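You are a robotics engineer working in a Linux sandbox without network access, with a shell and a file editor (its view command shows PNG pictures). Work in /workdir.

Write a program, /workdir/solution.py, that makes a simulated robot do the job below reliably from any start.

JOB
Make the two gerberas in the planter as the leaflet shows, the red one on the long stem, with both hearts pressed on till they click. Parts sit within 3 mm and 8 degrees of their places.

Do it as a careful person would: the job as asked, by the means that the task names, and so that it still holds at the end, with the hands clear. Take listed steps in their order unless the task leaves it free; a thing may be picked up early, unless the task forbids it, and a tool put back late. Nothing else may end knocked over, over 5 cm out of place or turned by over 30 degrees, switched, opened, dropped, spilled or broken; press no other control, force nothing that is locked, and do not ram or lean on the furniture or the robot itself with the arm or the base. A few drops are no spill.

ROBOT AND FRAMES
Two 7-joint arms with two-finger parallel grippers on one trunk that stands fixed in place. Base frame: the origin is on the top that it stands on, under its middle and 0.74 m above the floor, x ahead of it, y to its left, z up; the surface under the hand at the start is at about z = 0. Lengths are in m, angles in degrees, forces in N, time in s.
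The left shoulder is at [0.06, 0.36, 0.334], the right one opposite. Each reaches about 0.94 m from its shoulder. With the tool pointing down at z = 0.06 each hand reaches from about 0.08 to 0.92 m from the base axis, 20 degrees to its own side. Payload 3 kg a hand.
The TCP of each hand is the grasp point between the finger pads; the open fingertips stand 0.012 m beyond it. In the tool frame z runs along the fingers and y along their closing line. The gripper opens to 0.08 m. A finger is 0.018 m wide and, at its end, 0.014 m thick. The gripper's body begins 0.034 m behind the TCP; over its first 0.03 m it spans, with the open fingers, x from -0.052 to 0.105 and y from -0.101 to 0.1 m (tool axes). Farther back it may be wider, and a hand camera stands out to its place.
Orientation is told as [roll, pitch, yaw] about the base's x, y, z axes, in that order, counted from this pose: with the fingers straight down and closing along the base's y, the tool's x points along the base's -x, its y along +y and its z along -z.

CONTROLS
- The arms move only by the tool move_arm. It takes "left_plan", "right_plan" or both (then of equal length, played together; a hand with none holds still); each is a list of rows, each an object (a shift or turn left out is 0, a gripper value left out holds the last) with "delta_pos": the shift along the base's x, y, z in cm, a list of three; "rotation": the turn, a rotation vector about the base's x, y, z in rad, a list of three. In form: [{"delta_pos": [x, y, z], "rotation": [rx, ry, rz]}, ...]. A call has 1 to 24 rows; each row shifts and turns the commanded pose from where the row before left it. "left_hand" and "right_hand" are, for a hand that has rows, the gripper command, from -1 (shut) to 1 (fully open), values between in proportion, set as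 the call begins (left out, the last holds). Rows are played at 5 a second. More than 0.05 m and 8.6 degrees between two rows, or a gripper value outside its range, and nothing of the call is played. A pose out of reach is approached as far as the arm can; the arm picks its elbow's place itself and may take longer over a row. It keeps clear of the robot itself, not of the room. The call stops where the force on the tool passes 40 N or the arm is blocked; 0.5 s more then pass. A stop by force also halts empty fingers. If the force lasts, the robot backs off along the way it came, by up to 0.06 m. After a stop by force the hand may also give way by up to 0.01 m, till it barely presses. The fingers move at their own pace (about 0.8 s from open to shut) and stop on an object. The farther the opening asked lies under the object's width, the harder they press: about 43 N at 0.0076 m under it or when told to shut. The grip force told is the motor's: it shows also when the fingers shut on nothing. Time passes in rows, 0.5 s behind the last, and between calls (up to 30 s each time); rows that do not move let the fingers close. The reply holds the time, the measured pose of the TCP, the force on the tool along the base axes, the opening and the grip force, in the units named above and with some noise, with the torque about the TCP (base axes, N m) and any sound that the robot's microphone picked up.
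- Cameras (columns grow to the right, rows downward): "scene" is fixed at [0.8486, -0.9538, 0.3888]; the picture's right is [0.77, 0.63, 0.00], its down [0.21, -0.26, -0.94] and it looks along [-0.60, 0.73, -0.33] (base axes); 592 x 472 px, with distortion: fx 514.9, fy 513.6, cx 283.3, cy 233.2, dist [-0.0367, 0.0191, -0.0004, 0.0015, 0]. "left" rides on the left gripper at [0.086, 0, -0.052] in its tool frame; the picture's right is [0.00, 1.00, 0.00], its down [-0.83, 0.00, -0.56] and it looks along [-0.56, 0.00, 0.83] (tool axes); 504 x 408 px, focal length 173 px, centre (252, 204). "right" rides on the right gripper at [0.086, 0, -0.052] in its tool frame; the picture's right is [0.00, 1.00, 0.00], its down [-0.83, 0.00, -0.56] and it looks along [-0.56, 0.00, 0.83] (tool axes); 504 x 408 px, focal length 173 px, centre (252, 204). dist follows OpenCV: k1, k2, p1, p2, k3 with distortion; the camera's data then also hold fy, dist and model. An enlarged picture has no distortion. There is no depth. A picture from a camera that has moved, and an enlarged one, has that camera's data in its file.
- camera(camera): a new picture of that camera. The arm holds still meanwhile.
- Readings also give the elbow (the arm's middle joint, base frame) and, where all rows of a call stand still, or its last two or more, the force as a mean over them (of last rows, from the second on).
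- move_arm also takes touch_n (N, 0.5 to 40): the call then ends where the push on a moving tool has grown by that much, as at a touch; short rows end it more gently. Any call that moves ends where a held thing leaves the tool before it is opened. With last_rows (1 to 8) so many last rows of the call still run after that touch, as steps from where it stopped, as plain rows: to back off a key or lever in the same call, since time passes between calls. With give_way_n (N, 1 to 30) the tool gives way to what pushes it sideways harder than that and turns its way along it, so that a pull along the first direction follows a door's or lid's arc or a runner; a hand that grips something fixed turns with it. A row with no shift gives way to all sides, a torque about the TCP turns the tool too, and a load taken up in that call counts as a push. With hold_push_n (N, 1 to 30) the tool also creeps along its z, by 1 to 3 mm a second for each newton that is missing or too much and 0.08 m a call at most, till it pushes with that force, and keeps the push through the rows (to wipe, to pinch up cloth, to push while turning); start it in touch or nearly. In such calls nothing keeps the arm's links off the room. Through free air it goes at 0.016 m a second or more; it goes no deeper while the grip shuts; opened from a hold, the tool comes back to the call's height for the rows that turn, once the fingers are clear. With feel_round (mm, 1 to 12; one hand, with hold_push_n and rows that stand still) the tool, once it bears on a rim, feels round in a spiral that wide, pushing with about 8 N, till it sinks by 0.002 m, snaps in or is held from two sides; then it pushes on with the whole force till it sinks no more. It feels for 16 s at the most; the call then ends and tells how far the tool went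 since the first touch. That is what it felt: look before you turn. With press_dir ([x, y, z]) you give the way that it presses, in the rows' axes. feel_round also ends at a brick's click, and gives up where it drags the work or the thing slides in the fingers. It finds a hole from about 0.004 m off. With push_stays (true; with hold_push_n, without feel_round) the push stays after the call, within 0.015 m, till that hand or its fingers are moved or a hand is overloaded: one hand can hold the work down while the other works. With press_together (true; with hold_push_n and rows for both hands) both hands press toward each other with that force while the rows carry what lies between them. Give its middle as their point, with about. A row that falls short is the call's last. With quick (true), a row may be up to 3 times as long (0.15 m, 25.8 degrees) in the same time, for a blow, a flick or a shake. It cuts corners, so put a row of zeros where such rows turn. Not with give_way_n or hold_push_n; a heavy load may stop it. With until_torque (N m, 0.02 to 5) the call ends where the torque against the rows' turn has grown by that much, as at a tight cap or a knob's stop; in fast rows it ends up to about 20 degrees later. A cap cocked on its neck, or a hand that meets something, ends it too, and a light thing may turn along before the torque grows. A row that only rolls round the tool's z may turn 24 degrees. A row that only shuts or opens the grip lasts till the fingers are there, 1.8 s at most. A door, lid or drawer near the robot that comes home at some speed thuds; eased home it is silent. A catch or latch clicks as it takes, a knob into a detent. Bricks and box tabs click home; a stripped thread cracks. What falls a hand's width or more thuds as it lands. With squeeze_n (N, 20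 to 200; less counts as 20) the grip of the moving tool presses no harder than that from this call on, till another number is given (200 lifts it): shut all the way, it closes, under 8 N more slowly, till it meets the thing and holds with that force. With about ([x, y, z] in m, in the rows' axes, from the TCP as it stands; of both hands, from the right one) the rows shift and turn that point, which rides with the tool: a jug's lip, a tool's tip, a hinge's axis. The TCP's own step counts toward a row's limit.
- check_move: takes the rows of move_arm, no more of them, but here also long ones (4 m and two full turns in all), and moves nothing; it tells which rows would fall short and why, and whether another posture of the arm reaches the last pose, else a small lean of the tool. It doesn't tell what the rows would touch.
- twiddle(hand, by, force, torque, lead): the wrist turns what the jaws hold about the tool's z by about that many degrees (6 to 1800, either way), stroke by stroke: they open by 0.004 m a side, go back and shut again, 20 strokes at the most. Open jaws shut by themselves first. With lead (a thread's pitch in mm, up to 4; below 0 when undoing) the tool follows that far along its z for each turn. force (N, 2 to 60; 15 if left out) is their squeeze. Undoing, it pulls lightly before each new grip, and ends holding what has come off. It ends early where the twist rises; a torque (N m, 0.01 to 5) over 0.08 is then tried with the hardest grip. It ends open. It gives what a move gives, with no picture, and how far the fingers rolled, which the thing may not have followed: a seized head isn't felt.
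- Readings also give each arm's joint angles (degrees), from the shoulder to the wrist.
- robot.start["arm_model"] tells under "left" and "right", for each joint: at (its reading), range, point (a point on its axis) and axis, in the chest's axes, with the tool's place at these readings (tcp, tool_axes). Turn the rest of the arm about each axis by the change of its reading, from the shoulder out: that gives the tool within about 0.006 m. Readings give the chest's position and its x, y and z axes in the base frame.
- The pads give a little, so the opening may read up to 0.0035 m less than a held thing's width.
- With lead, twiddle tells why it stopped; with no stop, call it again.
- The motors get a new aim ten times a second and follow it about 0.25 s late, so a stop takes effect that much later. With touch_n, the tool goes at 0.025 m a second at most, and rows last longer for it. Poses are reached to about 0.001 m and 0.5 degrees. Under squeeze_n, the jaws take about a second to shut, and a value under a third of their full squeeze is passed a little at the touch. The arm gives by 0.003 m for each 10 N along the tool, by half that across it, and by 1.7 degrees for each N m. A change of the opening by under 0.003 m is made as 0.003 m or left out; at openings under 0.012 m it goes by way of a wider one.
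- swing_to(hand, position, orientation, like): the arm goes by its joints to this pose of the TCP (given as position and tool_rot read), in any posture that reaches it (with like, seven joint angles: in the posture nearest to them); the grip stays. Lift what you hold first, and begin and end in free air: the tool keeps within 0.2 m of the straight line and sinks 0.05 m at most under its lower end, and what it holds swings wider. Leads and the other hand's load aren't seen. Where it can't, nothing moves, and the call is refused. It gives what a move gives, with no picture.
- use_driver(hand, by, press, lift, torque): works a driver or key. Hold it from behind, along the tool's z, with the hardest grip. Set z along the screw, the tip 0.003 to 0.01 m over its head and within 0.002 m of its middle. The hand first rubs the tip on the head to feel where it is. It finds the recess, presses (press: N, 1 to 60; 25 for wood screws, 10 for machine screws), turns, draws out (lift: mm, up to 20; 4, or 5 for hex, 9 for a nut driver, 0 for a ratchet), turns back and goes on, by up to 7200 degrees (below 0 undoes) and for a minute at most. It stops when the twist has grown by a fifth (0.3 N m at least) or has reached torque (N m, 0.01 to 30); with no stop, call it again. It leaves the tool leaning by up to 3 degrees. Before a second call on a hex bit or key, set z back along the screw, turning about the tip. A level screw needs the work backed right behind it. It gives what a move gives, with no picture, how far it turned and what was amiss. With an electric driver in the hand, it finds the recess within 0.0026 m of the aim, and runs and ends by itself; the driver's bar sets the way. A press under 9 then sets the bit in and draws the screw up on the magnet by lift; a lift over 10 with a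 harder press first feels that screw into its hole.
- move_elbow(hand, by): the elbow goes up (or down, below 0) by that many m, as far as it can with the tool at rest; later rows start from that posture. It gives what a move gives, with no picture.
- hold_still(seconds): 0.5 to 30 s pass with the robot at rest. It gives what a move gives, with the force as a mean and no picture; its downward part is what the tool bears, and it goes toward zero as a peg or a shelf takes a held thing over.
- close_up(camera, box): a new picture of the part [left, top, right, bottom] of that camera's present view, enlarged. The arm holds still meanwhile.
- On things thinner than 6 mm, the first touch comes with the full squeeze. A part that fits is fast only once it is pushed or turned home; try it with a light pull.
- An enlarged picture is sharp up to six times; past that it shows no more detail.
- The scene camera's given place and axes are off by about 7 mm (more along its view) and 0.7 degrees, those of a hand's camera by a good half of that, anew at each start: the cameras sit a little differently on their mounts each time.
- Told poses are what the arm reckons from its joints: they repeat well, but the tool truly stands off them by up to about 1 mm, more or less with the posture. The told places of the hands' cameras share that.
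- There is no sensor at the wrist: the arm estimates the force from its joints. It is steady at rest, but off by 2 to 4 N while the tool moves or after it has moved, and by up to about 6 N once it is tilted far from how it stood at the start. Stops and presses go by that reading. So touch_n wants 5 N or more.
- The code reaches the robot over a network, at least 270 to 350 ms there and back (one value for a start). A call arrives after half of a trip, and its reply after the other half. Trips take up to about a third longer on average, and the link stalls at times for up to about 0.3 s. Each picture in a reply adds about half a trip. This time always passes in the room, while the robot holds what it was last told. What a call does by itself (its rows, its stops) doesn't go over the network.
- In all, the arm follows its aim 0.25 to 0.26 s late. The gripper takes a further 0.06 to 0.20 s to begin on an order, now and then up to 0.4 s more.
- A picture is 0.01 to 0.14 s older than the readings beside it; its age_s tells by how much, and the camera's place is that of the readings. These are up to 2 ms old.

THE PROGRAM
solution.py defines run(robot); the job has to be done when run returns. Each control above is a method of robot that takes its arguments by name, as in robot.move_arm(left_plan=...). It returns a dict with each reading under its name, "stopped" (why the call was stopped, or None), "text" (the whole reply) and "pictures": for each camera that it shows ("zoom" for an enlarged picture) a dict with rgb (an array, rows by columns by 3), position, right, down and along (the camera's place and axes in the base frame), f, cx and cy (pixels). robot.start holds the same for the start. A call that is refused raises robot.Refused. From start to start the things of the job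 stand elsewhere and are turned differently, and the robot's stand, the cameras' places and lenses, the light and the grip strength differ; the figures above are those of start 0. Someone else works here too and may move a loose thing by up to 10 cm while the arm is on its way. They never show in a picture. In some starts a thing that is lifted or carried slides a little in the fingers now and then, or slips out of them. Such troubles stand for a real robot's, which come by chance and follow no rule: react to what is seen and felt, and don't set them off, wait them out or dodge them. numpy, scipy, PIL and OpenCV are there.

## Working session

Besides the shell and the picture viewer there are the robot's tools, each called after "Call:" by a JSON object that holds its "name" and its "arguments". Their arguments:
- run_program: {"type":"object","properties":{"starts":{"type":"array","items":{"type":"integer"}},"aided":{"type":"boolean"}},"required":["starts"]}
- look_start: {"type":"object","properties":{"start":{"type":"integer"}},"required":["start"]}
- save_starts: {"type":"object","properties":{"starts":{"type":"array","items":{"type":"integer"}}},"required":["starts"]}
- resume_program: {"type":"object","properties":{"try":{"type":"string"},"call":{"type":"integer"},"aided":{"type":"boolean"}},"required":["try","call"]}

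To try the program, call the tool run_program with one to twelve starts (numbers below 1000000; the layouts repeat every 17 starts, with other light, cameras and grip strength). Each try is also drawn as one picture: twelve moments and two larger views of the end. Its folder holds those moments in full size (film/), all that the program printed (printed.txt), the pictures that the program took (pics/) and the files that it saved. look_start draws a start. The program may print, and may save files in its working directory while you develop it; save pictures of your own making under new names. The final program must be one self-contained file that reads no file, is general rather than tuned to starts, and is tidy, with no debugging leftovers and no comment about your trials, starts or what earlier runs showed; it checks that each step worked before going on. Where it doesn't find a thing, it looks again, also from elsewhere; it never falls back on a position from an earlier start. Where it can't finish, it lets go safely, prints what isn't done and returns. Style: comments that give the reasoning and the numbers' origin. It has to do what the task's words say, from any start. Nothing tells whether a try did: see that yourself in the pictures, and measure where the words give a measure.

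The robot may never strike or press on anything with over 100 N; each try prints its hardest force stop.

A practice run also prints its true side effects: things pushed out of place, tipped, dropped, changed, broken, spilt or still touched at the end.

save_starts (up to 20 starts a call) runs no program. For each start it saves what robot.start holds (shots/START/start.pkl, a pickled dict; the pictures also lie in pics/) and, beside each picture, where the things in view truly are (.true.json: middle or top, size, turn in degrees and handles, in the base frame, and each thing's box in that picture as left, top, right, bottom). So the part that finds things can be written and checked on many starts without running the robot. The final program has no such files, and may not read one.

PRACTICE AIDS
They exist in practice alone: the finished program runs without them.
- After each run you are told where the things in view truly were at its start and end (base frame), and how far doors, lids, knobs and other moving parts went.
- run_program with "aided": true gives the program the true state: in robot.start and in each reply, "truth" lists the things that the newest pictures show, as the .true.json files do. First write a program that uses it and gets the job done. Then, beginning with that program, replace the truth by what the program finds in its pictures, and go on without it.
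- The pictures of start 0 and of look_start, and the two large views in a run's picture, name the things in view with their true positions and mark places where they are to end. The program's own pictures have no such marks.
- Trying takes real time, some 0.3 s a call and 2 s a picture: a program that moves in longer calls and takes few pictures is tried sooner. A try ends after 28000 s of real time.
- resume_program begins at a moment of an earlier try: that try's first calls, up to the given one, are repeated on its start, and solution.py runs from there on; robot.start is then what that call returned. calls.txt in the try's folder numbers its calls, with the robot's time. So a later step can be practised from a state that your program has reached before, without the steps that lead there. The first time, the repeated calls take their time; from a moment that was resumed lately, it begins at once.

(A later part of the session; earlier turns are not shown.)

```bash
cd /workdir; cat src/f_job.py
```

```text
# ---------------------------------------------------------------- routes

Grasp = namedtuple("Grasp", "worth hand pitch shift direct")

PLACING_PITCHES = (0, 0.25, 0.5)            # a lowered camera would see the held part too flat
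FETCHING_PITCHES = PLACING_PITCHES + (-0.18, -0.35, 0.68, 0.85)


def camera_side(axes):
    return unit(level(axes[..., 0]))


def upright_pitch(held):
    """The tool's pitch at which a held part stands upright."""
    return np.arctan2(held.axis[0], -held.axis[2])


def pick_route(part, pitch, shift=0.0):
    """First look, way in and grip; and a second look from where the camera is nearly above the part.

    With a shift along the closing line, the hand keeps off something and one finger sweeps the part in."""
    grip = as_gripped(part.kind, pitch)
    grip.point[1] = shift
    camera = np.linalg.norm(np.cross(CAMERA - grip.point, grip.axis))

    def places(axes):
        away = UP if part.kind in STEMS else -axes[..., 2]
        return [part.point - axes @ grip.point + distance * away for distance in (0.1, 0.06, 0.03, 0)]

    def aside(axes):
        return places(axes)[-1] + 0.04 * UP - (camera - 0.025) * camera_side(axes)

    # The part may lie close to others without harm, as it only rises from among them.
    load = [(x, y, z, radius - 0.02) for x, y, z, radius in grip.balls() if part.kind not in STEMS]
    opening = min(part.kind.width + 0.014 + 2 * abs(shift), 0.08)
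    return Route(tool_axes(YAWS, pitch), places, aside, dict(load=load, skip=[part], opening=opening))


def place_route(held, mouth, depth, skip):
    """First look, way down and seat for a held part whose foot goes in at the mouth; and a second look."""
    camera = CAMERA - held.foot()
    above, beside = camera @ held.axis, np.linalg.norm(np.cross(camera, held.axis))

    def past_the_part(axes, height, least):
        back = ((held.kind.radius + 0.012) * (height + above) - beside * height) / above
        return mouth - axes @ held.foot() + height * UP - max(back, least) * camera_side(axes)

    def places(axes):
        first = past_the_part(axes, 0.04 if held.kind in STEMS else 0.09, 0)
        return [first] + [mouth - axes @ held.foot() + height * UP for height in (0.06, 0.01, -depth)]

    def aside(axes):
        return past_the_part(axes, 0.02, beside - 0.025)

    scene = dict(load=held.balls(), skip=skip, opening=held.kind.width + 0.012)
    return Route(tool_axes(YAWS, upright_pitch(held)), places, aside, scene)


def ease(room, hand, route):
    """The gap with which a hand can follow a route; beyond 2 cm it makes no difference."""
    return min(max([way.gap for way in postures(room, hand, route)], default=-1), 0.02)


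# ---------------------------------------------------------------- the two arms at the table

class Bench:
    """Getting about, and knowing where things are."""

    def __init__(self, robot):
        readings = {key: value for key, value in robot.start.items() if key.startswith(("left_", "right_"))}
        left, right = self.hands = [Hand(robot, name, readings) for name in ("left", "right")]
        left.other, right.other = right, left
        self.room = Room()
        self.flowers = ([], [])     # the parts fitted, from the stem up: yellow flower, red flower
        self.sockets = None
        self.table = None           # an outline within which there surely is table
        self.resting = set()

    def loose(self, kind=None):
        fitted = self.flowers[0] + self.flowers[1]
        return [part for part in self.room.parts if part not in fitted and kind in (None, part.kind)]

    def wanted(self, kind):
        """How many parts of a kind must be lying about."""
        used = self.flowers[0] + self.flowers[1] + [hand.held for hand in self.hands if hand.held]
        return sum(step.count(kind) for step in STEPS) - sum(part.kind is kind for part in used)

    def follow(self, hand, goals):
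        """Swing to the first of some postures to which there is a free way."""
        for goal in goals:
            way = joint_path(self.room, hand, goal, load=hand.load())
            if way is not None:
                self.resting.discard(hand)
                for station in way:
                    hand.swing(station)
                return True
        return False

    def withdraw(self, hand):
        """Leave the other arm room to turn."""
        if hand not in self.resting and in_its_sweep(hand, hand.q):
            q = high_stations(hand.arm, [hand.q[6]])
            q = q[~in_its_sweep(hand, q) & (gaps(self.room, hand, q, load=hand.load(), other_q=hand.other.q) > AMPLE)]
            self.follow(hand, q[np.argsort(np.linalg.norm(q - hand.q, axis=1))][:3])

    def rest(self, hand, keep_clear):
        """Have an arm wait where it leaves the other one these postures."""
        best = max([gap for _, gap in rest_postures(self.room, hand, keep_clear)[:1]], default=0)
        if hand not in self.resting or arms_apart(hand, hand.q, keep_clear).min() < min(best, 0.045) - 0.005:
            self.withdraw(hand.other)
            if self.follow(hand, [q for q, _ in rest_postures(self.room, hand, keep_clear)[:4]]):
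                self.resting.add(hand)
        return hand in self.resting

    def travel(self, hand, q):
        """Bring a hand to the first of some postures, with the other arm out of the way of them all."""
        for _ in range(2):
            if self.rest(hand.other, q) and self.follow(hand, q[:1]):
                return
            self.rest(hand, hand.other.q[None])
        raise Trouble(f"no free way for the {hand.name} arm")

    def approach(self, hand, route):
        """Go to a route's first place in the best posture. Returns the tool's axes."""
        for _ in range(6):
            way = next(iter(postures(self.room, hand, route)), None)
            if way is None:
                break
            try:
                self.travel(hand, way.q)
                if hand.can_go(route.places(way.axes)[-1]):
                    return way.axes
            except Trouble as trouble:
                print(trouble)
            hand.check_held()
            hand.shunned.append(hand.arm.frames(way.q[-1])[6])
        raise Trouble(f"the {hand.name} hand has no room there")

    # ------------------------------------------------------------ looking round

    def survey(self):
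        """Find the leaflet, which tells where the wall is; then all the rest; then set the cameras up."""
        views = {hand: [hand.seen_through(hand.lens)] for hand in self.hands}
        pairs = []
        for spin, lift in ((0, 0.1), (1.0, 0.08), (-2.0, -0.08)):
            for hand in self.hands:
                if spin:
                    hand.go(hand.tcp, turn(2, spin) @ hand.axes, wary=True)
                    views[hand].append(hand.look())
                hand.go(hand.tcp + lift * (UP + 0.5 * unit(level(hand.arm.shoulder - hand.tcp))))
                views[hand].append(hand.look())
                pairs.append(views[hand][-2:])
            self.room.leaflet = find_leaflet(pairs)
            if self.room.leaflet:
                break
        else:
            raise Trouble("the leaflet was not found")
        # Until the things are found, keep above the tallest of them.
        self.room.floor = LONG_STEM.height + 0.02
        overviews = self.take_stock()
        self.room.floor = 0.0
        for hand in self.hands:
            try:
                self.calibrate(hand)
            except Trouble as trouble:
                print(trouble)
                return self.take_stock()
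            for view in views[hand] + [view for seer, view in overviews if seer is hand]:
                view.eye, view.axes = hand.seated(view.eye, view.axes)
        # The same pictures now place everything to about 2 mm.
        self.room.leaflet = find_leaflet(pairs + [(views[hand][-1], view) for hand, view in overviews]) or self.room.leaflet
        self.sockets = self.room.planter = self.room.block = None
        self.read([view for _, view in overviews])

    def take_stock(self):
        """Look down from high above, from more and more places until nothing is missing."""
        places, overviews = GRID[::10, ::10].reshape(-1, 3), []
        places = places[work_area(self.room, places) & (places[:, 0] > 0) & (abs(places[:, 1]) < 0.65)]
        for inward in (0.7, 0.1, 1.3):
            for hand in self.hands:
                self.withdraw(hand)
            free = [hand for hand in self.hands if not hand.held]
            for hand in free:
                goals = [held_high(-np.sign(hand.arm.shoulder[1]) * (inward + more)) for more in (0, 0.2, -0.2, 0.5, -0.5)]
                if self.follow(hand, [q for q in goals if gaps(self.room, hand, q, other_q=hand.other.q) > AMPLE]):
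                    self.resting.add(hand)
            overviews += [(hand, hand.look_closely(places)) for hand in free if hand in self.resting]
            if overviews and self.read([view for _, view in overviews]):
                break
        if self.sockets is None:
            raise Trouble("the planter was not found")
        return overviews

    def read(self, views):
        """Take the places of all things from some views. Tells whether all were found."""
        room, charts = self.room, [Chart(view, self.room) for view in views]
        if not self.find_planter(charts):
            return False
        room.parts = self.flowers[0] + self.flowers[1]
        for chart in charts:
            chart.cover_box(room.planter, PLANTER)
            for part in room.parts:
                chart.cover_part(part)
        block = find_box(charts, "wood", 0.02, BLOCK[:2], room.block)
        if block:
            room.block = (block[0] + BLOCK[2] * UP, block[1])
            room.parts += find_stems(charts, room.block, [kind for kind in STEMS if self.wanted(kind)])
            for chart in charts:
                chart.cover_box(room.block, BLOCK)
        # Large rings come before small ones, for which a half hidden one could be taken.
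        kinds = [kind for step in STEPS for kind in step]
        for kind in dict.fromkeys(kinds[2:]):
            for chart in charts:
                for part in self.loose():
                    chart.cover_part(part)
            room.parts += find_discs(charts, kind, self.wanted(kind))
        middle, back, half = room.leaflet
        corners = ([part.point for part in room.parts] + [hand.arm.shoulder for hand in self.hands]
                   + [middle + side * half * np.cross(UP, back) for side in (-1, 1)])
        self.table = cv2.convexHull(np.float32(corners + ([] if self.table is None else self.table_corners))[:, :2].copy())
        self.table_corners = [(x, y, 0) for x, y in self.table[:, 0]]
        return bool(block) and all(len(self.loose(kind)) == self.wanted(kind) for kind in kinds)

    def find_planter(self, charts):
        """Place the sockets and the flowers in them: by the felt, or by the large rings once these hide it."""
        heads = [(flower[2], find_discs(charts, flower[2].kind, 1, flower[2].foot()[2]))
                 for flower in self.flowers if len(flower) > 2]
        if heads:
            shifts = [level(found[0].point - ring.point) for ring, found in heads if found]
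            if not shifts:
                return False
            sockets = [self.sockets[0] + shifts[0], self.sockets[1] + shifts[-1]]
        else:
            box = find_box(charts, "green", PLANTER[2], FELT, self.room.planter)
            if box is None:
                return False
            # The planter is the same from both sides; seen from the robot, the red flower is to be on the left.
            to_red = np.cross(UP, box[0]) if self.sockets is None else self.sockets[1] - self.sockets[0]
            half = SOCKET_PITCH / 2 * heading(box[1]) * np.sign(heading(box[1]) @ to_red)
            sockets = [box[0] + side * half + PLANTER[2] * UP for side in (-1, 1)]
        # What has been measured from close by is better than this, unless the planter has moved.
        if self.sockets is None or apart(np.array(sockets), self.sockets).max() > 0.008:
            for socket, flower in zip(sockets, self.flowers):
                for part in flower:
                    part.point = level(socket) + part.point[2] * UP
            x, y, _ = sockets[1] - sockets[0]
            self.sockets, self.room.planter = sockets, (np.mean(sockets, axis=0), np.arctan2(y, x))
        return True

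    def calibrate(self, hand):
        """Find how the camera sits on the hand (off by some 4 mm and 0.4 degrees), from views of a hub.

        Turning the wrist shows the shift; views from several places with the same turn show the tilt."""
        def stations(ring, lift):
            return lambda axes: [ring.point + axes @ np.array(offset) + lift * UP for offset in (
                (0, 0, -0.23), (0.05, 0.06, -0.15), (0, 0, -0.07), (-0.07, 0, -0.07), (-0.04, -0.06, -0.15))]

        # Any hub will do that faces up: on the table, or else on a flower.
        rings = [part for part in self.room.parts if part.kind not in STEMS + (HEART,)
                 and not any(part in flower[:-1] for flower in self.flowers)]
        options = [(way.worth - 0.15 * lift - 0.05 * (ring not in self.loose()), way, ring, lift)
                   for ring in rings for lift in (0, 0.05, 0.11)
                   for way in postures(self.room, hand, Route(tool_axes(YAWS), stations(ring, lift), None, dict(opening=0.08)))[:1]]
        if not options:
            raise Trouble(f"no ring for setting up the {hand.name} camera")
        _, way, ring, lift = max(options, key=lambda option: option[0])
        hand.shunned.append(hand.arm.frames(way.q[-1])[6])
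        rolls = np.tile(way.q[0], (24, 1))
        rolls[:, 6] = np.linspace(hand.arm.low[6] + 0.1, hand.arm.high[6] - 0.1, 24)
        rolls = rolls[gaps(self.room, hand, rolls, opening=0.08) > 0.02]
        rolls = [rolls[np.argmax(np.cos(rolls[:, 6] - way.q[0, 6] - by))] for by in (2.1, -2.1) if len(rolls)]
        sightings = []
        for k, q in enumerate(rolls + list(way.q)):
            if k <= len(rolls):
                self.travel(hand, np.vstack([q, way.q]))
            else:
                hand.go(hand.arm.frames(q)[6][0])
            view = hand.look_at(ring.point, 0.04)
            ray, match = HUB_OUTLINE.sight(view, ring.point, UP, 0.025)
            if match < 0.4:
                raise Lost(f"the {ring.kind.name} is not where it was")
            sightings.append((view.eye, view.axes, ray @ view.axes))

        def misses(x):
            seat = Rotation.from_rotvec(x[3:6]).as_matrix()
            return np.ravel([np.cross(axes @ seat @ ray, x[6:] - eye - axes @ x[:3]) for eye, axes, ray in sightings])

        # The scales are the doubts: of a sighting, of the seat as the robot's data give it, of the arm's height.
        fit = least_squares(lambda x: np.r_[misses(x) / 0.0002, x[:3] / 0.003, x[3:6] / 0.005, (x[8] - ring.point[2]) / 0.0005],
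                            np.r_[np.zeros(6), ring.point], x_scale=0.001)
        if abs(misses(fit.x)).max() > 0.0007:
            raise Lost(f"the views for setting up the {hand.name} camera disagree")
        hand.mount, hand.calibrated, hand.shunned = fit.x[:6], True, []

    def measure(self, hand, route, axes, outline, point, name):
        """Where a thing is, from the route's first look and, if there is room, from the second."""
        aside = route.aside(axes)
        q, free = hand.arm.track(hand.q, np.linspace(hand.tcp, aside, 4) - hand.tcp)
        clear = free.min() > PLAY and gaps(self.room, hand, q, other_q=hand.other.q, low=True, **route.scene).min() > 0.008
        eyes, rays, height = [], [], point[2]
        for reach in (0.015, 0.004):
            view = hand.look_at(point, reach + 0.025)
            ray, match = outline.sight(view, point, UP, reach)
            if match < 0.35:
                raise Lost(f"the {name} is not where it was")
            eyes, rays = eyes + [view.eye], rays + [ray]
            point, miss = meeting_point(eyes, rays, height, 0.0007)
            if len(rays) == 2 or not clear or not hand.can_go(aside):
                break
            hand.go(aside, wary=True)
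        if miss > 0.0008:
            raise Lost(f"two views of the {name} disagree")
        return point


# ---------------------------------------------------------------- the job

class Job(Bench):
    """Taking the parts and fitting them."""

    def destination(self, kind, flower, room):
        """Where a part's foot goes in, how deep, and what it is meant to touch there."""
        if kind in STEMS:
            return self.sockets[flower], SOCKET_DEPTH, [room.planter]
        tip = self.sockets[flower] + (STEMS[flower].height - SOCKET_DEPTH) * UP
        rings = [step[flower] for step in STEPS].index(kind) - 1
        own = [part for part in room.parts if apart(part.point, tip) < 0.01]
        if self.flowers[flower]:
            tip = self.flowers[flower][0].point
        return tip, PIN - rings * SEPAL.height, own

    def in_bloom(self):
        """The room as it will be with both flowers standing."""
        room = Room()
        room.leaflet, room.planter, room.block = self.room.leaflet, self.room.planter, self.room.block
        room.parts = [part for part in self.loose() if part.kind not in STEMS]
        for socket, stem in zip(self.sockets, STEMS):
            tip = socket + (stem.height - SOCKET_DEPTH) * UP
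            room.parts += [Part(stem, tip), Part(LARGE_RED, tip - 0.019 * UP), Part(SMALL_RED, tip - 0.008 * UP)]
        return room

    def choose(self, room, part, flower=None):
        """The best grasp: one with which the part goes straight to its flower, else one to fetch it to a better place."""
        direct, fetch, placing = [], [], []
        for shift in (0, 0.021, -0.021):
            for pitch in FETCHING_PITCHES:
                for hand in self.hands:
                    # An upright tool grips best, and a hand that is at work already saves a change of arms.
                    cost = 0.008 * abs(pitch) + 0.15 * abs(shift) + 0.0005 * (hand in self.resting)
                    taking = ease(room, hand, pick_route(part, pitch, shift))
                    fetch.append(Grasp(taking - cost, hand, pitch, shift, False))
                    if flower is not None and pitch in PLACING_PITCHES and not shift:
                        fitting = ease(room, hand, place_route(as_gripped(part.kind, pitch), *self.destination(part.kind, flower, room)))
                        direct.append(Grasp(min(taking, fitting) - cost, hand, pitch, shift, True))
                        placing.append(fitting - cost)
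                if max(grasp.worth for grasp in direct or fetch) > 0.018 - 0.008 * abs(pitch):
                    break
            if part.kind in STEMS or max(grasp.worth for grasp in fetch) > 0.012:
                break
        best, fetch = (max(grasps, key=lambda grasp: grasp.worth) for grasps in (direct or fetch, fetch))
        return best if part.kind in STEMS or best.worth > min(fetch.worth, max(placing, default=1)) - 0.005 else fetch

    def pick(self, part, grasp):
        hand, kind, route = grasp.hand, part.kind, pick_route(part, grasp.pitch, grasp.shift)
        if not hand.calibrated:
            self.calibrate(hand)
        hand.grip(route.scene["opening"])
        axes = self.approach(hand, route)
        part.point = self.measure(hand, route, axes, outline_of(kind), part.point, kind.name)
        first, _, near, grip = route.places(axes)
        try:
            hand.go(near, axes, wary=True)
            hand.go(grip, wary=True)
            hand.settle(grip)
            expected = Part(kind, (part.point - hand.tcp) @ hand.axes, UP @ hand.axes)
            # Seen this flat, an outline's small errors count for more; they drop out of the part's later shifts.
            seen = hand.seen(expected, whole=False)
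            if np.linalg.norm(seen.point - expected.point) > 0.003:
                raise Lost(f"the {kind.name} has moved")
            hand.bias = 0 if kind in STEMS else expected.point - seen.point
            hand.grip(0)
            if not hand.holds(kind):
                raise Lost(f"the fingers missed the {kind.name}")
            expected.point[1] = 0
            held = hand.seen(expected, whole=False)
        except Trouble:
            hand.grip(route.scene["opening"])
            hand.go(hand.tcp + first - grip)
            raise
        hand.held = Part(kind, held.point + hand.bias, held.axis)
        self.room.parts.remove(part)
        hand.go(first)
        hand.check_held()
        if kind in STEMS:
            hand.held = hand.seen(hand.held)

    def lower(self, hand, mouth, depth):
        """Thread the held part and bring it to bear. Returns how far it stays above its seat."""
        foot = hand.held.foot()
        # The chamfers catch it from 1.9 mm off; where it lands on the rim, a step to each side is tried.
        for along, beside in ((0, 0), (0.002, 0), (-0.002, 0), (0, 0.002), (0, -0.002)):
            hand.settle(mouth + 0.003 * UP + along * camera_side(hand.axes) + beside * hand.axes[:, 1], foot)
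            # Heights are known to about 2 mm, and the arm gives by 2 mm under a few newtons.
            bears = hand.push(-(0.007 + depth) * UP, 7) or hand.push(-0.003 * UP, 7)
            hand.check_held()
            short = hand.carried().foot()[2] - mouth[2] + depth
            if short < depth - 0.004:
                break
            hand.rise(0.005)
        if not bears:
            raise Lost("there is nothing under the hand")
        return short

    def press_home(self, hand, spot, axis_place):
        """Press down in steps of some 7 N until the click is heard, keeping a spot of the tool over the stem's place."""
        hand.sounds, start = "", hand.force[2]
        while not hand.sounds and hand.force[2] - start < 26 and hand.strain[2] > -0.02:
            if hand.push(level(axis_place - hand.tcp - hand.axes @ spot) - 0.004 * UP, 15) and not hand.strain.any():
                break
        hand.rise(0.0005)
        return any(word in hand.sounds for word in ("snap", "click"))

    def place(self, hand, flower):
        kind, fitted = hand.held.kind, self.flowers[flower]
        mouth, depth, skip = self.destination(kind, flower, self.room)
        route = place_route(hand.held, mouth, depth, skip)
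        axes = self.approach(hand, route)
        hand.check_held()
        if kind in STEMS:
            mouth = self.sockets[flower] = self.measure(hand, route, axes, SOCKET_OUTLINE, mouth, "socket")
        else:
            mouth = fitted[0].point = self.measure(hand, route, axes, pin_outline(len(fitted) - 1), mouth, "stem's tip")
        hand.go(mouth + 0.015 * UP - axes @ hand.held.foot(), axes)
        hand.check_held()
        seen = hand.seen(hand.held)
        seen.point += hand.bias
        note("SLIDE", ((seen.point - hand.held.point) * 1000).round(2), np.degrees(seen.axis - hand.held.axis).round(1))
        hand.held = seen
        short = self.lower(hand, mouth, depth)
        note("SHORT", kind.name, round(1000 * short, 1))
        if short > (0.004 if kind is HEART else 0.0025):
            hand.rise(depth - short + 0.02)
            raise Trouble(f"the {kind.name} stopped {1000 * short:.0f} mm short of its seat")
        clicked = kind is not HEART or self.press_home(hand, hand.held.foot(), mouth)
        # The stem has 1 degree of play in its socket and stays as it is left, so it is set upright again.
        hand.go(hand.tcp + level(mouth - hand.carried().foot()))
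        part = hand.carried()
        hand.grip(route.scene["opening"])
        hand.held = None
        fitted.append(part)
        self.room.parts.append(part)
        hand.rise(0.09)
        if not clicked:
            print("the heart did not click")

    def free_spot(self, hand, flower):
        """A bare place on the table that this hand reaches, and from which its part can go straight to its flower."""
        room, kind = self.in_bloom(), hand.held.kind
        room.parts += self.loose(SHORT_STEM) + self.loose(LONG_STEM)
        grid = GRID[::17, ::17].reshape(-1, 3)
        grid = grid[[cv2.pointPolygonTest(self.table, (x, y), True) > 0.02 for x, y, _ in grid]]
        free = np.minimum.reduce([room.distance(grid + 0.01 * UP)] + [to_plinth(grid, h.arm.shoulder) for h in self.hands])
        target = self.destination(kind, flower, room)
        placer = max(self.hands, key=lambda h: ease(room, h, place_route(as_gripped(kind, 0), *target)) + 0.002 * (h is hand))
        # Room of more than 8 cm is no better; then the nearer place wins.
        worth = np.minimum(free - kind.radius, 0.08) - 0.05 * (apart(grid, hand.tcp) + apart(grid, target[0]))
        best, spot = SCANT, None
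        for i in np.argsort(-worth):
            if best < 0.02 and free[i] > kind.radius + 0.015:
                gap = ease(room, placer, pick_route(Part(kind, grid[i] + kind.height * UP), 0))
                if gap > best:
                    gap = min(gap, ease(self.room, hand, place_route(hand.held, grid[i], 0, [])))
                if gap > best:
                    best, spot = gap, grid[i]
        if spot is None:
            raise Trouble(f"no place to lay the {kind.name} down")
        return spot

    def lay_down(self, hand, flower):
        route = place_route(hand.held, self.free_spot(hand, flower), 0, [])
        axes = self.approach(hand, route)
        hand.check_held()
        hand.go(route.places(axes)[-2], axes, wary=True)
        hand.push(-0.013 * UP, 6)
        hand.check_held()
        hand.go(hand.tcp)
        part = hand.carried()
        hand.grip(route.scene["opening"])
        hand.held = None
        self.room.parts.append(Part(part.kind, level(part.point) + part.kind.height * UP))
        hand.go(hand.tcp - 0.09 * axes[:, 2])

    def clear_the_way(self):
        """Move one of the parts that the standing flowers would make hard to get at. Tells whether there was one."""
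        for part in self.loose():
            if part.kind not in STEMS:
                later = self.choose(self.in_bloom(), part).worth
                if later < 0.008:
                    grasp = self.choose(self.room, part)
                    if grasp.worth > max(later + 0.004, -0.01):
                        self.pick(part, grasp)
                        self.lay_down(grasp.hand, int(part.kind.colour == "red"))
                        return True
        return False

    def advance(self, kind, flower):
        """One try at the next part of a flower: it ends fitted, or laid where it is easier to take."""
        hand = next((hand for hand in self.hands if hand.held), None)
        if hand is None:
            if not self.flowers[0] and self.clear_the_way():
                return
            if not self.loose(kind):
                raise Lost(f"the {kind.name} was not found")
            grasp, part = max(((self.choose(self.room, part, flower), part) for part in self.loose(kind)),
                              key=lambda option: option[0].worth + 0.1 * option[0].direct)
            self.pick(part, grasp)
            hand = grasp.hand
            if not grasp.direct:
                return self.lay_down(hand, flower)
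        route = place_route(hand.held, *self.destination(kind, flower, self.room))
        if hand.held.kind is kind and upright_pitch(hand.held) > -0.1 and ease(self.room, hand, route) > 0:
            self.place(hand, flower)
        else:
            self.lay_down(hand, flower)

    def fit(self, kind, flower):
        before, lost = len(self.flowers[flower]), False
        for _ in range(6):
            try:
                if lost:
                    self.take_stock()
                lost = False
                self.advance(kind, flower)
            except Trouble as trouble:
                print(trouble)
                lost = lost or isinstance(trouble, Lost)
            if len(self.flowers[flower]) > before:
                for hand in self.hands:
                    hand.shunned = []
                return
        raise Trouble(f"the {kind.name} could not be fitted")

    def work(self):
        self.survey()
        for step in STEPS:
            for flower, kind in enumerate(step):
                self.fit(kind, flower)
        for hand in self.hands:
            self.rest(hand, hand.other.q[None])
```

```bash
cd /workdir; cat src/d_hand.py
```

```text
# ---------------------------------------------------------------- one arm, hand and camera

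CAMERA = np.array([0.086, 0, -0.052])                       # in the tool's axes, as drawn
CAMERA_AXES = np.array([[0, 1, 0], [-0.8267, 0, -0.5626], [-0.5626, 0, 0.8267]]).T


class Trouble(Exception):
    """A step did not work out; what was begun has to be taken up anew."""


class Lost(Trouble):
    """A thing is not where it was last seen."""


class Hand:
    """Commands to one arm. The readings are shared with the other hand."""

    def __init__(self, robot, name, readings):
        self.robot, self.name, self.readings = robot, name, readings
        self.arm = Arm(name, robot.start)
        self.lens = robot.start["pictures"][name]
        self.other = None
        self.mount = np.zeros(6)        # how the camera sits off its drawn place: shift and turn, in its axes
        self.calibrated = False
        self.held = None                # the part in the fingers, in the tool's axes
        self.bias = 0                   # what to add to where its outline seems to be
        self.strain = np.zeros(3)       # how far the arm's aim lies beyond the tool, which bears on something
        self.sounds = ""
        self.shunned = []               # places and axes of the tool at which the present step has gone wrong

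    @property
    def tcp(self):
        return np.array(self.readings[self.name + "_position"])

    @property
    def axes(self):
        return Rotation.from_euler("xyz", self.readings[self.name + "_tool_rot"], degrees=True).as_matrix() @ TOOL_DOWN

    @property
    def q(self):
        return np.radians(self.readings[self.name + "_joint angles"]) * self.arm.sign

    @property
    def opening(self):
        return self.readings[self.name + "_width"]

    @property
    def force(self):
        return np.array(self.readings[self.name + "_wrist_force"])

    def load(self):
        return self.held.balls() if self.held else ()

    def carried(self, part=None):
        """The held part, or another that is given in the tool's axes, in the base frame."""
        part = part or self.held
        return Part(part.kind, self.tcp + self.axes @ part.point, self.axes @ part.axis)

    def call(self, control, **arguments):
        try:
            reply = getattr(self.robot, control)(**arguments)
        except self.robot.Refused as refusal:
            raise Trouble(f"{control} was refused: {refusal}") from None
        self.readings.update((key, reply[key]) for key in reply.keys() & self.readings.keys())
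        self.sounds += str(reply.get("heard", ""))
        return reply

    def rows(self, shift, spin=np.zeros(3), step=0.03):
        n = int(np.clip(np.ceil(max(np.linalg.norm(shift) / step, np.linalg.norm(spin) / 0.1)), 1, 24))
        return {self.name + "_plan": [{"delta_pos": (100 * shift / n).tolist(), "rotation": (spin / n).tolist()}] * n}

    def push(self, shift, force):
        """Move slowly against something, until the push has grown by the force. Tells whether the tool bears on it."""
        aim = self.tcp + self.strain + shift
        stopped = self.call("move_arm", touch_n=force, **self.rows(shift, step=0.002))["stopped"]
        self.strain = np.zeros(3) if stopped else aim - self.tcp
        return bool(stopped) or self.strain[2] < -0.0012

    def go(self, tcp, axes=None, wary=False):
        """Move straight through free air; a wary move ends at a touch."""
        for _ in range(2):
            spin = np.zeros(3) if axes is None else Rotation.from_matrix(axes @ self.axes.T).as_rotvec()
            rows, self.strain = self.rows(tcp - self.tcp - self.strain, spin), np.zeros(3)
            stopped = self.call("move_arm", **rows, **(dict(touch_n=10) if wary else {}))["stopped"]
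            if stopped:
                break
            if np.linalg.norm(tcp - self.tcp) < 0.003:
                return
        raise Trouble(f"the {self.name} hand did not get there: {stopped or 'out of reach'}")

    def rise(self, height):
        self.go(self.tcp + height * UP)

    def settle(self, place, spot=np.zeros(3)):
        """Bring a spot that rides with the tool within 0.7 mm of a place; the joints don't move by much less."""
        for _ in range(4):
            miss = place - self.tcp - self.axes @ spot
            if np.linalg.norm(miss) < 0.0007:
                return
            self.go(self.tcp + miss)

    def can_go(self, tcp):
        """Whether the robot's own guard against meeting itself lets the hand go straight there."""
        return not any("fall short" in key for key in self.call("check_move", **self.rows(tcp - self.tcp)))

    def swing(self, goal):
        """Move the joints straight to a posture, in legs short enough for swing_to's own limits."""
        self.strain = np.zeros(3)
        legs = int(np.ceil((abs(goal - self.q) / [0.8, 0.7, 0.9, 0.9, 1.2, 1.0, 2.2]).max()))
        for q in np.linspace(self.q, goal, legs + 1)[1:]:
            tcp, axes = self.arm.frames(q)[6]
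            try:
                reply = self.call(
                    "swing_to", hand=self.name, position=tcp.tolist(), like=np.degrees(q * self.arm.sign).tolist(),
                    orientation=Rotation.from_matrix(axes @ TOOL_DOWN).as_euler("xyz", degrees=True).tolist())
            except Trouble:
                reply = self.trace(q)
            if reply["stopped"] or np.linalg.norm(tcp - self.tcp) > 0.01:
                raise Trouble(f"the {self.name} arm's swing was stopped: {reply['stopped']}")

    def trace(self, goal):
        """The same way in rows, which may pass nearer to the other arm than swing_to does."""
        tcp, axes = self.arm.frames(np.linspace(self.q, goal, 25))[6]
        spins = Rotation.from_matrix(axes[1:] @ np.swapaxes(axes[:-1], 1, 2)).as_rotvec()
        plan = {self.name + "_plan": [{"delta_pos": (100 * shift).tolist(), "rotation": spin.tolist()}
                                      for shift, spin in zip(np.diff(tcp, axis=0), spins)]}
        if any("fall short" in key for key in self.call("check_move", **plan)):
            raise Trouble(f"the {self.name} arm would meet the robot itself")
        return self.call("move_arm", **plan)

    def grip(self, opening):
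        self.call("move_arm", **{self.name + "_plan": [{}], self.name + "_hand": opening / 0.04 - 1})

    def holds(self, kind):
        """The pads give, so the opening reads up to 3.5 mm under the width."""
        return -0.0036 < self.opening - kind.width < 0.003

    def check_held(self):
        if self.held and not self.holds(self.held.kind):
            kind, self.held = self.held.kind, None
            raise Lost(f"the {kind.name} has slipped out of the fingers")

    def seated(self, eye, axes):
        """The camera's true place and axes, from those that it has as drawn."""
        return eye + axes @ self.mount[:3], axes @ Rotation.from_rotvec(self.mount[3:]).as_matrix()

    def seen_through(self, picture):
        """A picture that this camera has just taken."""
        axes = np.column_stack([picture["right"], picture["down"], picture["along"]])
        return View(picture, *self.seated(self.tcp + axes @ (CAMERA @ CAMERA_AXES), axes))

    def look(self):
        return self.seen_through(self.call("camera", camera=self.name)["pictures"][self.name])

    def look_closely(self, places):
        """The whole picture at four times the size, with the detail filled in where these places are."""
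        whole = self.look()
        width, height = whole.size
        rgb = cv2.resize(whole.rgb, None, fx=4, fy=4, interpolation=cv2.INTER_CUBIC)
        tiles, counts = np.unique(np.floor(whole.pixels(places) / whole.size * 4).astype(int), axis=0, return_counts=True)
        for (i, j), count in zip(tiles, counts):
            if 0 <= i < 4 and 0 <= j < 4 and count > 0.01 * len(places):
                box = (np.array([i, j, i + 1, j + 1]) * np.tile(whole.size, 2) / 4).tolist()
                tile = self.call("close_up", camera=self.name, box=box)["pictures"]["zoom"]["rgb"]
                area = rgb[j * height:(j + 1) * height, i * width:(i + 1) * width]
                # Each picture has its own exposure.
                gain = np.median(area, (0, 1)) / np.maximum(np.median(tile, (0, 1)), 1)
                area[:] = np.clip(cv2.resize(np.asarray(tile), (width, height)) * gain, 0, 255)
        cx, cy = 4 * (whole.middle + 0.5)
        return View(dict(rgb=rgb, f=4 * whole.f, cx=cx, cy=cy), whole.eye, whole.axes)

    def look_at(self, points, margin):
        """An enlarged picture that holds these points with a margin round them."""
        right, down, along = (self.axes @ CAMERA_AXES).T
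        whole = self.seen_through(dict(self.lens, right=right, down=down, along=along))
        points = np.reshape(points, (-1, 3))
        pixels, margin = whole.pixels(points), margin * max(map(whole.scale, points))
        # Six times is the most that shows more detail.
        half = whole.size * np.clip(((np.ptp(pixels, axis=0) / 2 + margin) / whole.size).max(), 1 / 12, 1 / 2)
        middle = np.clip((pixels.min(0) + pixels.max(0)) / 2, half, whole.size - half)
        box = np.r_[middle - half, middle + half].tolist()
        return self.seen_through(self.call("close_up", camera=self.name, box=box)["pictures"]["zoom"])

    def sighted(self, expected, flat):
        """A part between the fingers as the camera shows it, both in the tool's axes.
        One view can't tell depth, so the part is taken to have moved only square to the direction flat."""
        part = self.carried(expected)
        view = (self.look_at([part.point, part.point - 0.06 * part.axis], 0.015) if part.kind in STEMS
                else self.look_at(part.point, part.kind.width + 0.003))
        ray, match = outline_of(part.kind).sight(view, part.point, part.axis, 0.008)
        if match < 0.3:
            raise Lost(f"the {part.kind.name} is not between the fingers as it should be")
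        flat = self.axes @ flat
        point = view.eye + ray * ((part.point - view.eye) @ flat / (ray @ flat))
        return Part(part.kind, (point - self.tcp) @ self.axes, expected.axis)

    def remeasure(self):
        """Find how the held part sits now. Its weight may have drawn it down along its axis,
        and a stem may have swung about the closing line, which the pads hold least."""
        self.check_held()
        held, part = self.held, self.carried()
        aside = np.cross(CLOSING, held.axis)
        if held.kind not in STEMS:
            seen = self.sighted(Part(held.kind, held.point - self.bias, held.axis), aside)
            held.point += held.axis * ((seen.point + self.bias - held.point) @ held.axis)
            return
        outline, whole = stem_outline(held.kind), self.look_at([part.point, part.foot() - 0.03 * part.axis], 0.015)
        reach, shift = (g.reshape(-1, 1) for g in np.meshgrid(np.arange(-0.008, 0.024, 0.0005), (-0.002, 0, 0.002)))
        options = []
        for swing in np.radians(np.arange(-16, 16.1, 0.5)):
            axis = turn(1, swing) @ held.axis
            tips = self.tcp + (held.point[1] * CLOSING + shift * aside + reach * axis) @ self.axes.T
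            scores = outline.match(whole, tips, self.axes @ axis) - 0.1 * abs(swing)
            options.append((scores.max(), Part(held.kind, tips[scores.argmax()], self.axes @ axis)))
        part = max(options, key=lambda option: option[0])[1]
        views = [whole, self.look_at([part.point, part.point - 0.06 * part.axis], 0.015), self.look_at(part.foot(), 0.03)]
        point, axis, _ = outline.polish(views, part.point, part.axis, 0.0004 * np.eye(3), 0.004 * across(part.axis))
        self.held = Part(held.kind, (point - self.tcp) @ self.axes, axis @ self.axes)
```

```bash
cd /workdir; cat src/c_fit.py src/e_find.py
```

```text
# ---------------------------------------------------------------- measuring by outlines

class View:
    """A picture with its camera: the eye's place, and right, down and along as columns."""

    def __init__(self, picture, eye, axes):
        self.rgb = np.asarray(picture["rgb"])
        self.eye, self.axes = eye, axes
        # The camera's data count from the picture's corner; here a pixel's middle is a whole number.
        self.f, self.middle = picture["f"], np.array([picture["cx"], picture["cy"]], float) - 0.5
        self.size = np.array(self.rgb.shape[1::-1])
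        self.edge_maps = {}

    def pixels(self, points):
        local = (points - self.eye) @ self.axes
        return local[..., :2] / np.maximum(local[..., 2:], 1e-3) * self.f + self.middle

    def rays(self, pixels):
        flat = (np.asarray(pixels, float) - self.middle) / self.f
        return unit(np.concatenate([flat, np.ones_like(flat[..., :1])], -1) @ self.axes.T)

    def at_height(self, pixels, z):
        rays = self.rays(pixels)
        return self.eye + rays * ((z - self.eye[2]) / np.minimum(rays[..., 2:], -1e-3))

    def scale(self, point):
        """Pixels to the metre at a point, or amid several."""
        return self.f / max(np.mean((point - self.eye) @ self.axes[:, 2]), 0.02)

    def edges(self, blur):
        """Edge direction as cosine and sine of twice its angle, weighted by how the edge stands out
        from its surroundings. Light, shade and which side is the brighter then don't matter."""
        blur = round(max(blur, 1.0) * 2) / 2
        if blur not in self.edge_maps:
            image = cv2.GaussianBlur(np.log(self.rgb.astype(np.float32) + 20), (0, 0), blur)
            dx, dy = (cv2.Sobel(image, cv2.CV_32F, i, 1 - i) * (blur / 8) for i in (1, 0))
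            xx, yy, xy = (dx * dx).sum(2), (dy * dy).sum(2), (dx * dy).sum(2)
            # Steps of under about 3 % are grain.
            usual = 0.5 * (xx + yy) + cv2.GaussianBlur(xx + yy, (0, 0), 2.5 * blur) + 0.012 ** 2
            self.edge_maps[blur] = np.dstack([xx - yy, 2 * xy]) / usual[..., None]
        return self.edge_maps[blur]


class Outline:
    """Edges of a round thing, with heights counted from a point on its axis.

    arcs: (radius, height, from, to, weight), in degrees from the side that faces the camera;
    sides: (radius, height, radius, height, weight), the two flanks between two circles;
    rough: how far the true edges stray from these; leaning: whether the thing may stand askew."""

    def __init__(self, arcs, sides=(), rough=0.00015, leaning=False):
        self.arcs, self.sides, self.rough, self.leaning = list(arcs), list(sides), rough, leaning

    def drawn(self, view, point, axis):
        """Pixels along the edges, and their weighted normals in the form that View.edges has. Poses may be arrays."""
        toward = view.eye - point
        toward = toward - axis * dot(toward, axis)[..., None]
        frame = np.stack([unit(toward), np.cross(axis, unit(toward)), axis + 0 * toward], -2)
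        points, tangents, weights = [], [], []
        for radius, height, first, last, weight in self.arcs:
            a = np.radians(np.arange(first + 5, last, 10))
            points.append(np.c_[radius * np.cos(a), radius * np.sin(a), height + 0 * a])
            tangents.append(np.c_[-np.sin(a), np.cos(a), 0 * a])
            weights.append(np.full(len(a), weight / len(a)))
        for r0, h0, r1, h1, weight in self.sides:
            # Flanks show only where the camera stands to the side of the thing.
            cos = min(max(r0, r1) / max(np.linalg.norm(toward, axis=-1).mean(), 1e-6), 1.0)
            for sin in (-np.sqrt(1 - cos * cos), np.sqrt(1 - cos * cos)):
                a, b = np.array([r0 * cos, r0 * sin, h0]), np.array([r1 * cos, r1 * sin, h1])
                points.append(np.linspace(a, b, 10))
                tangents.append(np.tile(unit(b - a), (10, 1)))
                weights.append(np.full(10, weight / 20 * (cos < 0.7)))
        points, weights = point[..., None, :] + np.concatenate(points) @ frame, np.concatenate(weights)
        pixels = view.pixels(points)
        tx, ty = np.moveaxis(unit(view.pixels(points + 1e-4 * np.concatenate(tangents) @ frame) - pixels), -1, 0)
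        return pixels, np.stack([ty * ty - tx * tx, -2 * tx * ty], -1) * (weights / weights.sum())[:, None]

    def match(self, view, point, axis, slack=0.0):
        """How well the picture bears the outline out there: about 0 for not at all, 1 for wholly."""
        pixels, normals = self.drawn(view, point, axis)
        edges, where = view.edges(max(self.rough, slack) * view.scale(point)), np.moveaxis(pixels, -1, 0)[::-1]
        return sum(dot(map_coordinates(edges[..., k], where, order=1), normals[..., k]) for k in (0, 1))

    def search(self, view, point, axis, reach):
        """The best match within reach across the line of sight: the ray to it, and how good it is."""
        pixels, normals = self.drawn(view, point, axis)
        scale = view.scale(point)
        n = int(min(reach * scale, 200)) + 2
        edges = np.pad(view.edges(max(self.rough, 0.0003) * scale), ((n, n), (n, n), (0, 0)))
        score = np.zeros((2 * n + 1, 2 * n + 1), np.float32)
        for (u, v), normal in zip(np.round(pixels).astype(int), normals.astype(np.float32)):
            if 0 <= u < view.size[0] and 0 <= v < view.size[1]:
                score += edges[v:v + 2 * n + 1, u:u + 2 * n + 1] @ normal
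        v, u = np.unravel_index(np.argmax(score), score.shape)
        return view.rays(view.pixels(point) + [u - n, v - n]), float(score[v, u])

    def polish(self, views, point, axis, shifts, leans=()):
        """The best match in all views near a pose, free along the given shifts and about the given
        axes of lean. Their lengths are the first steps, in m and rad."""
        shifts, leans = np.reshape(shifts, (-1, 3)), np.reshape(leans, (-1, 3))

        def pose(x):
            return point + x[:len(shifts)] @ shifts, unit(axis + np.cross(x[len(shifts):] @ leans, axis))

        def misfit(x):
            lean = x[len(shifts):]
            return 0.001 * lean @ lean - np.mean([self.match(view, *pose(x)) for view in views])

        n = len(shifts) + len(leans)
        best = minimize(misfit, np.zeros(n), method="Nelder-Mead",
                        options=dict(initial_simplex=np.vstack([np.zeros(n), np.eye(n)]), xatol=0.03, fatol=1e-3))
        return (*pose(best.x), -best.fun)

    def sight(self, view, point, axis, reach):
        """The ray to the thing's reference point, to a fraction of a pixel, and the match."""
        ray, _ = self.search(view, point, axis, reach)
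        point = view.eye + ray * ((point - view.eye) @ axis / (ray @ axis))
        point, _, match = self.polish([view], point, axis, 0.0002 * across(axis), 0.005 * across(axis) if self.leaning else ())
        return unit(point - view.eye), match


def meeting_point(eyes, rays, height, doubt):
    """The point nearest to some rays (each good to 0.2 mm), at a height known within the doubt."""
    rows = [np.eye(3) - np.outer(ray, ray) for ray in rays]
    a = np.vstack(rows + [UP * 0.0002 / doubt])
    b = np.concatenate([row @ eye for row, eye in zip(rows, eyes)] + [[height * 0.0002 / doubt]])
    point = np.linalg.lstsq(a, b, rcond=None)[0]
    return point, max(np.linalg.norm(row @ (point - eye)) for row, eye in zip(rows, eyes))


# Outlines, with radii and heights as fitted to enlarged pictures. Hub: 19 mm wide, a 6.4 mm hole and
# 0.5 mm chamfers. Heart: a fluted drum under a prickly dome. Socket: a brass funnel.
HUB_OUTLINE = Outline([(0.0095, -0.0005, -110, 110, 0.7), (0.009, 0, 0, 360, 0.7), (0.0032, -0.0005, 0, 360, 1),
                       (0.0037, 0, 110, 250, 0.2), (0.0095, -0.009, -70, 70, 0.2)])
HEART_OUTLINE = Outline([(0.014, -0.014, -90, 90, 1), (0.0133, -0.003, 100, 260, 0.6)],
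                        [(0.014, -0.013, 0.014, -0.007, 0.3)], rough=0.0007)
SOCKET_OUTLINE = Outline([(0.0079, -0.0003, 0, 360, 1), (0.0058, 0, 0, 360, 0.5), (0.0043, -0.0018, 0, 360, 1)])


def pin_outline(rings=0):
    """A stem's tip and pin, with its collar or the topmost of so many rings."""
    bare = PIN - rings * SEPAL.height
    below = (0.009 if rings else 0.0085, -bare, -140, 140, 1)
    return Outline([(0.0018, 0, 0, 360, 0.6), (0.003, -0.0018, 110, 250, 0.4), below],
                   [(0.003, 0.001 - bare, 0.003, -0.0018, 0.4 + 15 * bare)], leaning=True)


def stem_outline(kind):
    """A whole stem from its tip, with the shaft and the chamfered foot."""
    pin, foot = pin_outline(), -kind.height
    return Outline(pin.arcs + [(0.004, foot + 0.0017, -90, 90, 0.7), (0.0032, foot, -60, 60, 0.3)],
                   pin.sides + [(0.004, foot + 0.002, 0.004, foot + 0.03, 1), (0.004, foot + 0.03, 0.004, -0.06, 0.7)])


def outline_of(kind):
    return pin_outline() if kind in STEMS else HEART_OUTLINE if kind is HEART else HUB_OUTLINE


# ---------------------------------------------------------------- finding things from high above

CELL = 0.002
GRID = np.moveaxis(np.mgrid[-0.2:0.95:CELL, -0.9:0.9:CELL, 0:1], 0, -1)[:, :, 0]      # all the table within reach
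FELT = np.array([0.194, 0.054])             # the planter's green top, inside its frame
SOCKET_PITCH, HOLE_PITCH = 0.119, 0.1       # of the planter and of the block


def features(view):
    """Rays to a picture's SIFT features, and their descriptors."""
    grey = cv2.cvtColor(view.rgb, cv2.COLOR_RGB2GRAY)
    size = 1000 / view.size[0]
    grey = cv2.resize(grey, None, fx=size, fy=size, interpolation=cv2.INTER_AREA if size < 1 else cv2.INTER_CUBIC)
    spots, descriptors = cv2.SIFT_create(3000).detectAndCompute(grey, None)
    return view.rays((np.reshape([spot.pt for spot in spots], (-1, 2)) + 0.5) / size - 0.5), descriptors


def stereo(one, two):
    """The places of features that two views share."""
    (a, ours), (b, theirs), base = features(one), features(two), two.eye - one.eye
    if min(len(a), len(b)) < 2:
        return np.zeros((0, 3))
    # Partners lie in one plane with both eyes, up to the cameras' errors of about 1.5 degrees.
    possible = (abs(unit(np.cross(a, base)) @ b.T) < 0.025).astype(np.uint8)
    pairs = [best[0] for best in cv2.BFMatcher().knnMatch(ours, theirs, 2, mask=possible)
             if len(best) == 2 and best[0].distance < 0.7 * best[1].distance]
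    a, b = a[[pair.queryIdx for pair in pairs]], b[[pair.trainIdx for pair in pairs]]
    cos = dot(a, b)
    depth = (a @ base - cos * (b @ base)) / np.maximum(1 - cos * cos, 1e-6)
    return (one.eye + a * depth[:, None])[(depth > 0) & (cos < 0.996)]


def find_leaflet(pairs):
    """The leaflet, from pairs of views: most features lie on its print, in a plane of known lean."""
    points = np.vstack([stereo(*pair) for pair in pairs])
    points = points[(points[:, 2] > 0.015) & (points[:, 2] < LEAFLET_HEIGHT + 0.01) & (apart(points, 0) < 1.2)]
    if len(points) < 40:
        return None
    setback = points[:, 2] * np.tan(LEAFLET_LEAN)

    def off(x):
        return points @ heading(x[0]) - setback - x[1]

    guess = max(((yaw, offset) for yaw in np.radians(np.arange(-120, 121, 3)) for offset in np.arange(0.1, 1, 0.008)),
                key=lambda x: (abs(off(x)) < 0.008).sum())
    yaw, offset = least_squares(off, guess, loss="cauchy", f_scale=0.004).x
    back = heading(yaw)
    along = points[abs(off((yaw, offset))) < 0.012] @ np.cross(UP, back)
    along = max((along[abs(along - middle) < LEAFLET_WIDTH / 2] for middle in along), key=len, default=along)
    if len(along) < 40:
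        return None
    first, last = np.percentile(along, [1, 99])
    # Where the print hasn't all been seen, the rest of it may lie to either side.
    half = LEAFLET_WIDTH - 0.01 - (last - first) / 2
    return back * offset + np.cross(UP, back) * (first + last) / 2, back, half


def work_area(room, points):
    """Whether table places lie within the arms' reach and before the strip along the wall."""
    middle, back, _ = room.leaflet
    return ((points - middle) @ back < STORE_FRONT + 0.02) & (apart(points, 0) < 0.92)


class Chart:
    """A view with its colours counted from the table's own, which takes out the light's cast."""

    def __init__(self, view, room):
        self.view = view
        self.free = work_area(room, GRID)
        # The leaflet has flowers and hearts printed on it.
        middle, back, half = room.leaflet
        slope = LEAFLET_HEIGHT * (UP + back * np.tan(LEAFLET_LEAN))
        self.cover(np.array([middle + up * slope + side * half * np.cross(UP, back) for up in (0.02, 1) for side in (-1, 1)]))
        table = self.sample(GRID[::5, ::5])[(self.free & (GRID[..., 0] > 0.1) & (apart(GRID, 0) < 0.6))[::5, ::5]]
        table = table[table.any(1)]
        self.white = np.median(np.log(table + 10.0), axis=0) if len(table) else np.full(3, np.log(200.0))

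    def sample(self, points):
        pixels = self.view.pixels(points).astype(np.float32)
        return cv2.remap(self.view.rgb, pixels[..., 0], pixels[..., 1], cv2.INTER_LINEAR)

    def shows(self, colour, points):
        """Where a two-dimensional array of places has a colour. The limits lie midway between the
        things' logarithms of red over green, green over blue and brightness (given in brackets)."""
        r, g, b = np.moveaxis(np.log(self.sample(points) + 10.0) - self.white, -1, 0)
        warm, yellow, bright = r - g, g - b, np.maximum(r, g)
        tests = {"red": [warm > 0.55],                                                          # (1.0, -0.1, 0)
                 "yellow": [yellow > 0.7, warm > -0.05, warm < 0.55, bright > -0.4],            # (0.2, 1.1, 0.1)
                 "green": [warm < -0.12, yellow > 0.03],                                        # (-0.3, 0.3, -0.5)
                 "brown": [warm > 0.05, warm < 0.55, yellow > 0, bright < -0.35],               # (0.2, 0.2, -0.7)
                 "wood": [warm > 0.1, warm < 0.4, yellow > 0.08, yellow < 0.4, bright > -0.6],  # (0.2, 0.2, -0.15)
                 "table": [abs(warm) < 0.1, abs(yellow) < 0.15, bright > -0.45]}
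        return np.logical_and.reduce(tests[colour])

    def cover(self, corners):
        """Leave out what lies behind a convex thing with these corners."""
        flat = self.view.at_height(self.view.pixels(corners), 0.005)
        cells = np.clip((flat - GRID[0, 0])[:, 1::-1] / CELL, -9999, 9999).round().astype(np.int32)
        self.free = cv2.fillConvexPoly(self.free.astype(np.uint8), cv2.convexHull(cells), 0) > 0

    def cover_box(self, box, size):
        corners = np.array([(x, y, z) for x in (-0.5, 0.5) for y in (-0.5, 0.5) for z in (-1, 0)])
        self.cover(box[0] + corners * (size + [0.008, 0.008, 0]) @ turn(2, box[1]).T)

    def cover_part(self, part):
        rim = np.array([heading(a) for a in np.arange(12) * np.pi / 6]) * (part.kind.radius + 0.004)
        self.cover(np.vstack([part.point + rim, part.foot() + rim]))

    def mask(self, colour, height):
        """Where the plane at a height shows a colour, but for what is covered."""
        points = GRID + height * UP
        eye = self.view.eye
        behind = ((eye + (points - eye) * (eye[2] - 0.005) / (eye[2] - height) - GRID[0, 0]) / CELL).astype(np.float32)
        free = cv2.remap(self.free.astype(np.uint8), behind[..., 1], behind[..., 0], cv2.INTER_NEAREST)
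        return self.shows(colour, points) * free.astype(np.float32)

    def discs(self, kind, height):
        """(score, place) for the blobs of a kind's size and colour, with none of that colour round them."""
        radius = np.hypot(*np.mgrid[-30:31, -30:31]) * CELL - kind.radius
        score = contrast(self.mask(kind.colour, height), radius < -0.002, (radius > 0.003) & (radius < 0.012))
        # A sepal ring's leaves fill two thirds of their circle.
        score /= 0.65 if kind is SEPAL else 1
        found = []
        while score.max() > 0.6:
            place = GRID.reshape(-1, 3)[score.argmax()]
            # Things on the floor beyond the table's edge have no table round them.
            round_it = place + (kind.radius + 0.015) * np.array([[heading(a) for a in np.arange(24) * np.pi / 12]])
            if height > 0.05 or self.shows("table", round_it).mean() > 0.4:
                found.append((score.max(), place))
            score[apart(GRID, place) < kind.radius + 0.01] = 0
        return found

    def oblong(self, colour, height, size, known):
        """Score, middle and yaw of the best rectangle of a colour.
        A half hidden one fits in many places, so the known place, if any, has a head start."""
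        mask, best = self.mask(colour, height), (0, GRID[0, 0], known[1] if known else 0)
        offsets = np.moveaxis(np.mgrid[-56:57, -56:57], 0, -1) * CELL
        for step, count in ((10, 9), (1.5, 4)):
            for yaw in best[2] + np.radians(step) * np.arange(-count, count + 1):
                over = (abs(offsets @ turn(2, yaw)[:2, :2]) - size / 2).max(-1)
                score = contrast(mask, over < 0, (over > 0.002) & (over < 0.012))
                if known and abs(np.sin(yaw - known[1])) < 0.04:
                    score += 0.08 * (apart(GRID, known[0]) < 0.004)
                best = max(best, (score.max(), GRID.reshape(-1, 3)[score.argmax()], yaw), key=lambda option: option[0])
        return best

    def stem(self, kind, feet):
        """For stems standing at these places: how green their length is, and how bare beyond their ends."""
        def green(heights):
            return self.shows("green", feet[:, None] + heights[:, None] * UP).mean(1)

        beyond = np.r_[np.linspace(0, 0.018, 6), kind.height + np.linspace(0.012, 0.035, 8)]
        return green(np.linspace(BLOCK[2] + 0.005, kind.height, 30)) - 0.5 * green(beyond)


def contrast(mask, inside, outside):
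    return cv2.filter2D(mask, -1, inside / inside.sum() - outside / outside.sum(), borderType=cv2.BORDER_CONSTANT)


def find_box(charts, colour, height, size, known):
    """Middle and yaw of a box from the views that show it about as well as the best one, or None."""
    found = sorted((chart.oblong(colour, height, size, known) for chart in charts), key=lambda option: -option[0])
    score, middle, yaw = found[0]
    found = [option for option in found if option[0] > score - 0.1 and apart(option[1], middle) < 0.025]
    if score < 0.5:
        return None
    return np.mean([option[1] for option in found], axis=0), np.angle(sum(np.exp(2j * option[2]) for option in found)) / 2


def find_stems(charts, block, kinds):
    """Stems of these kinds in the block's two holes, as far as they show."""
    near = np.mgrid[-0.014:0.0141:0.001, -0.014:0.0141:0.001, 0:1].reshape(3, -1).T
    found = {}
    for side in (-1, 1):
        feet = level(block[0]) + side * HOLE_PITCH / 2 * heading(block[1]) + near
        for kind in kinds:
            # Each view may be off by a few millimetres, so each finds its own best place.
            scores = [chart.stem(kind, feet) - 8 * apart(near, 0) for chart in charts]
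            weights = np.array([max(score.max(), 0.01) ** 4 for score in scores])
            foot = np.average([feet[score.argmax()] for score in scores], axis=0, weights=weights)
            found[side, kind] = np.mean([score.max() for score in scores]), Part(kind, foot + kind.height * UP)
    options = [[found[key] for key in zip(sides, kinds)] for sides in ((-1, 1), (1, -1))]
    return [part for score, part in max(options, key=lambda option: sum(score for score, _ in option)) if score > 0.3]


def find_discs(charts, kind, count, foot=0.0):
    """The best so many rings or hearts of a kind that lie at a height."""
    widest = foot + (0.007 if kind is HEART else 0.003)
    sightings = sorted((disc for chart in charts for disc in chart.discs(kind, widest)), key=lambda disc: -disc[0])
    parts = []
    while sightings and len(parts) < count:
        score, place = sightings[0]
        same = [p for s, p in sightings if s > score - 0.1 and apart(p, place) < 0.025]
        parts.append(Part(kind, np.mean(same, axis=0) + (foot + kind.height) * UP))
        sightings = [(s, p) for s, p in sightings if apart(p, place) > 0.025]
    return parts
```

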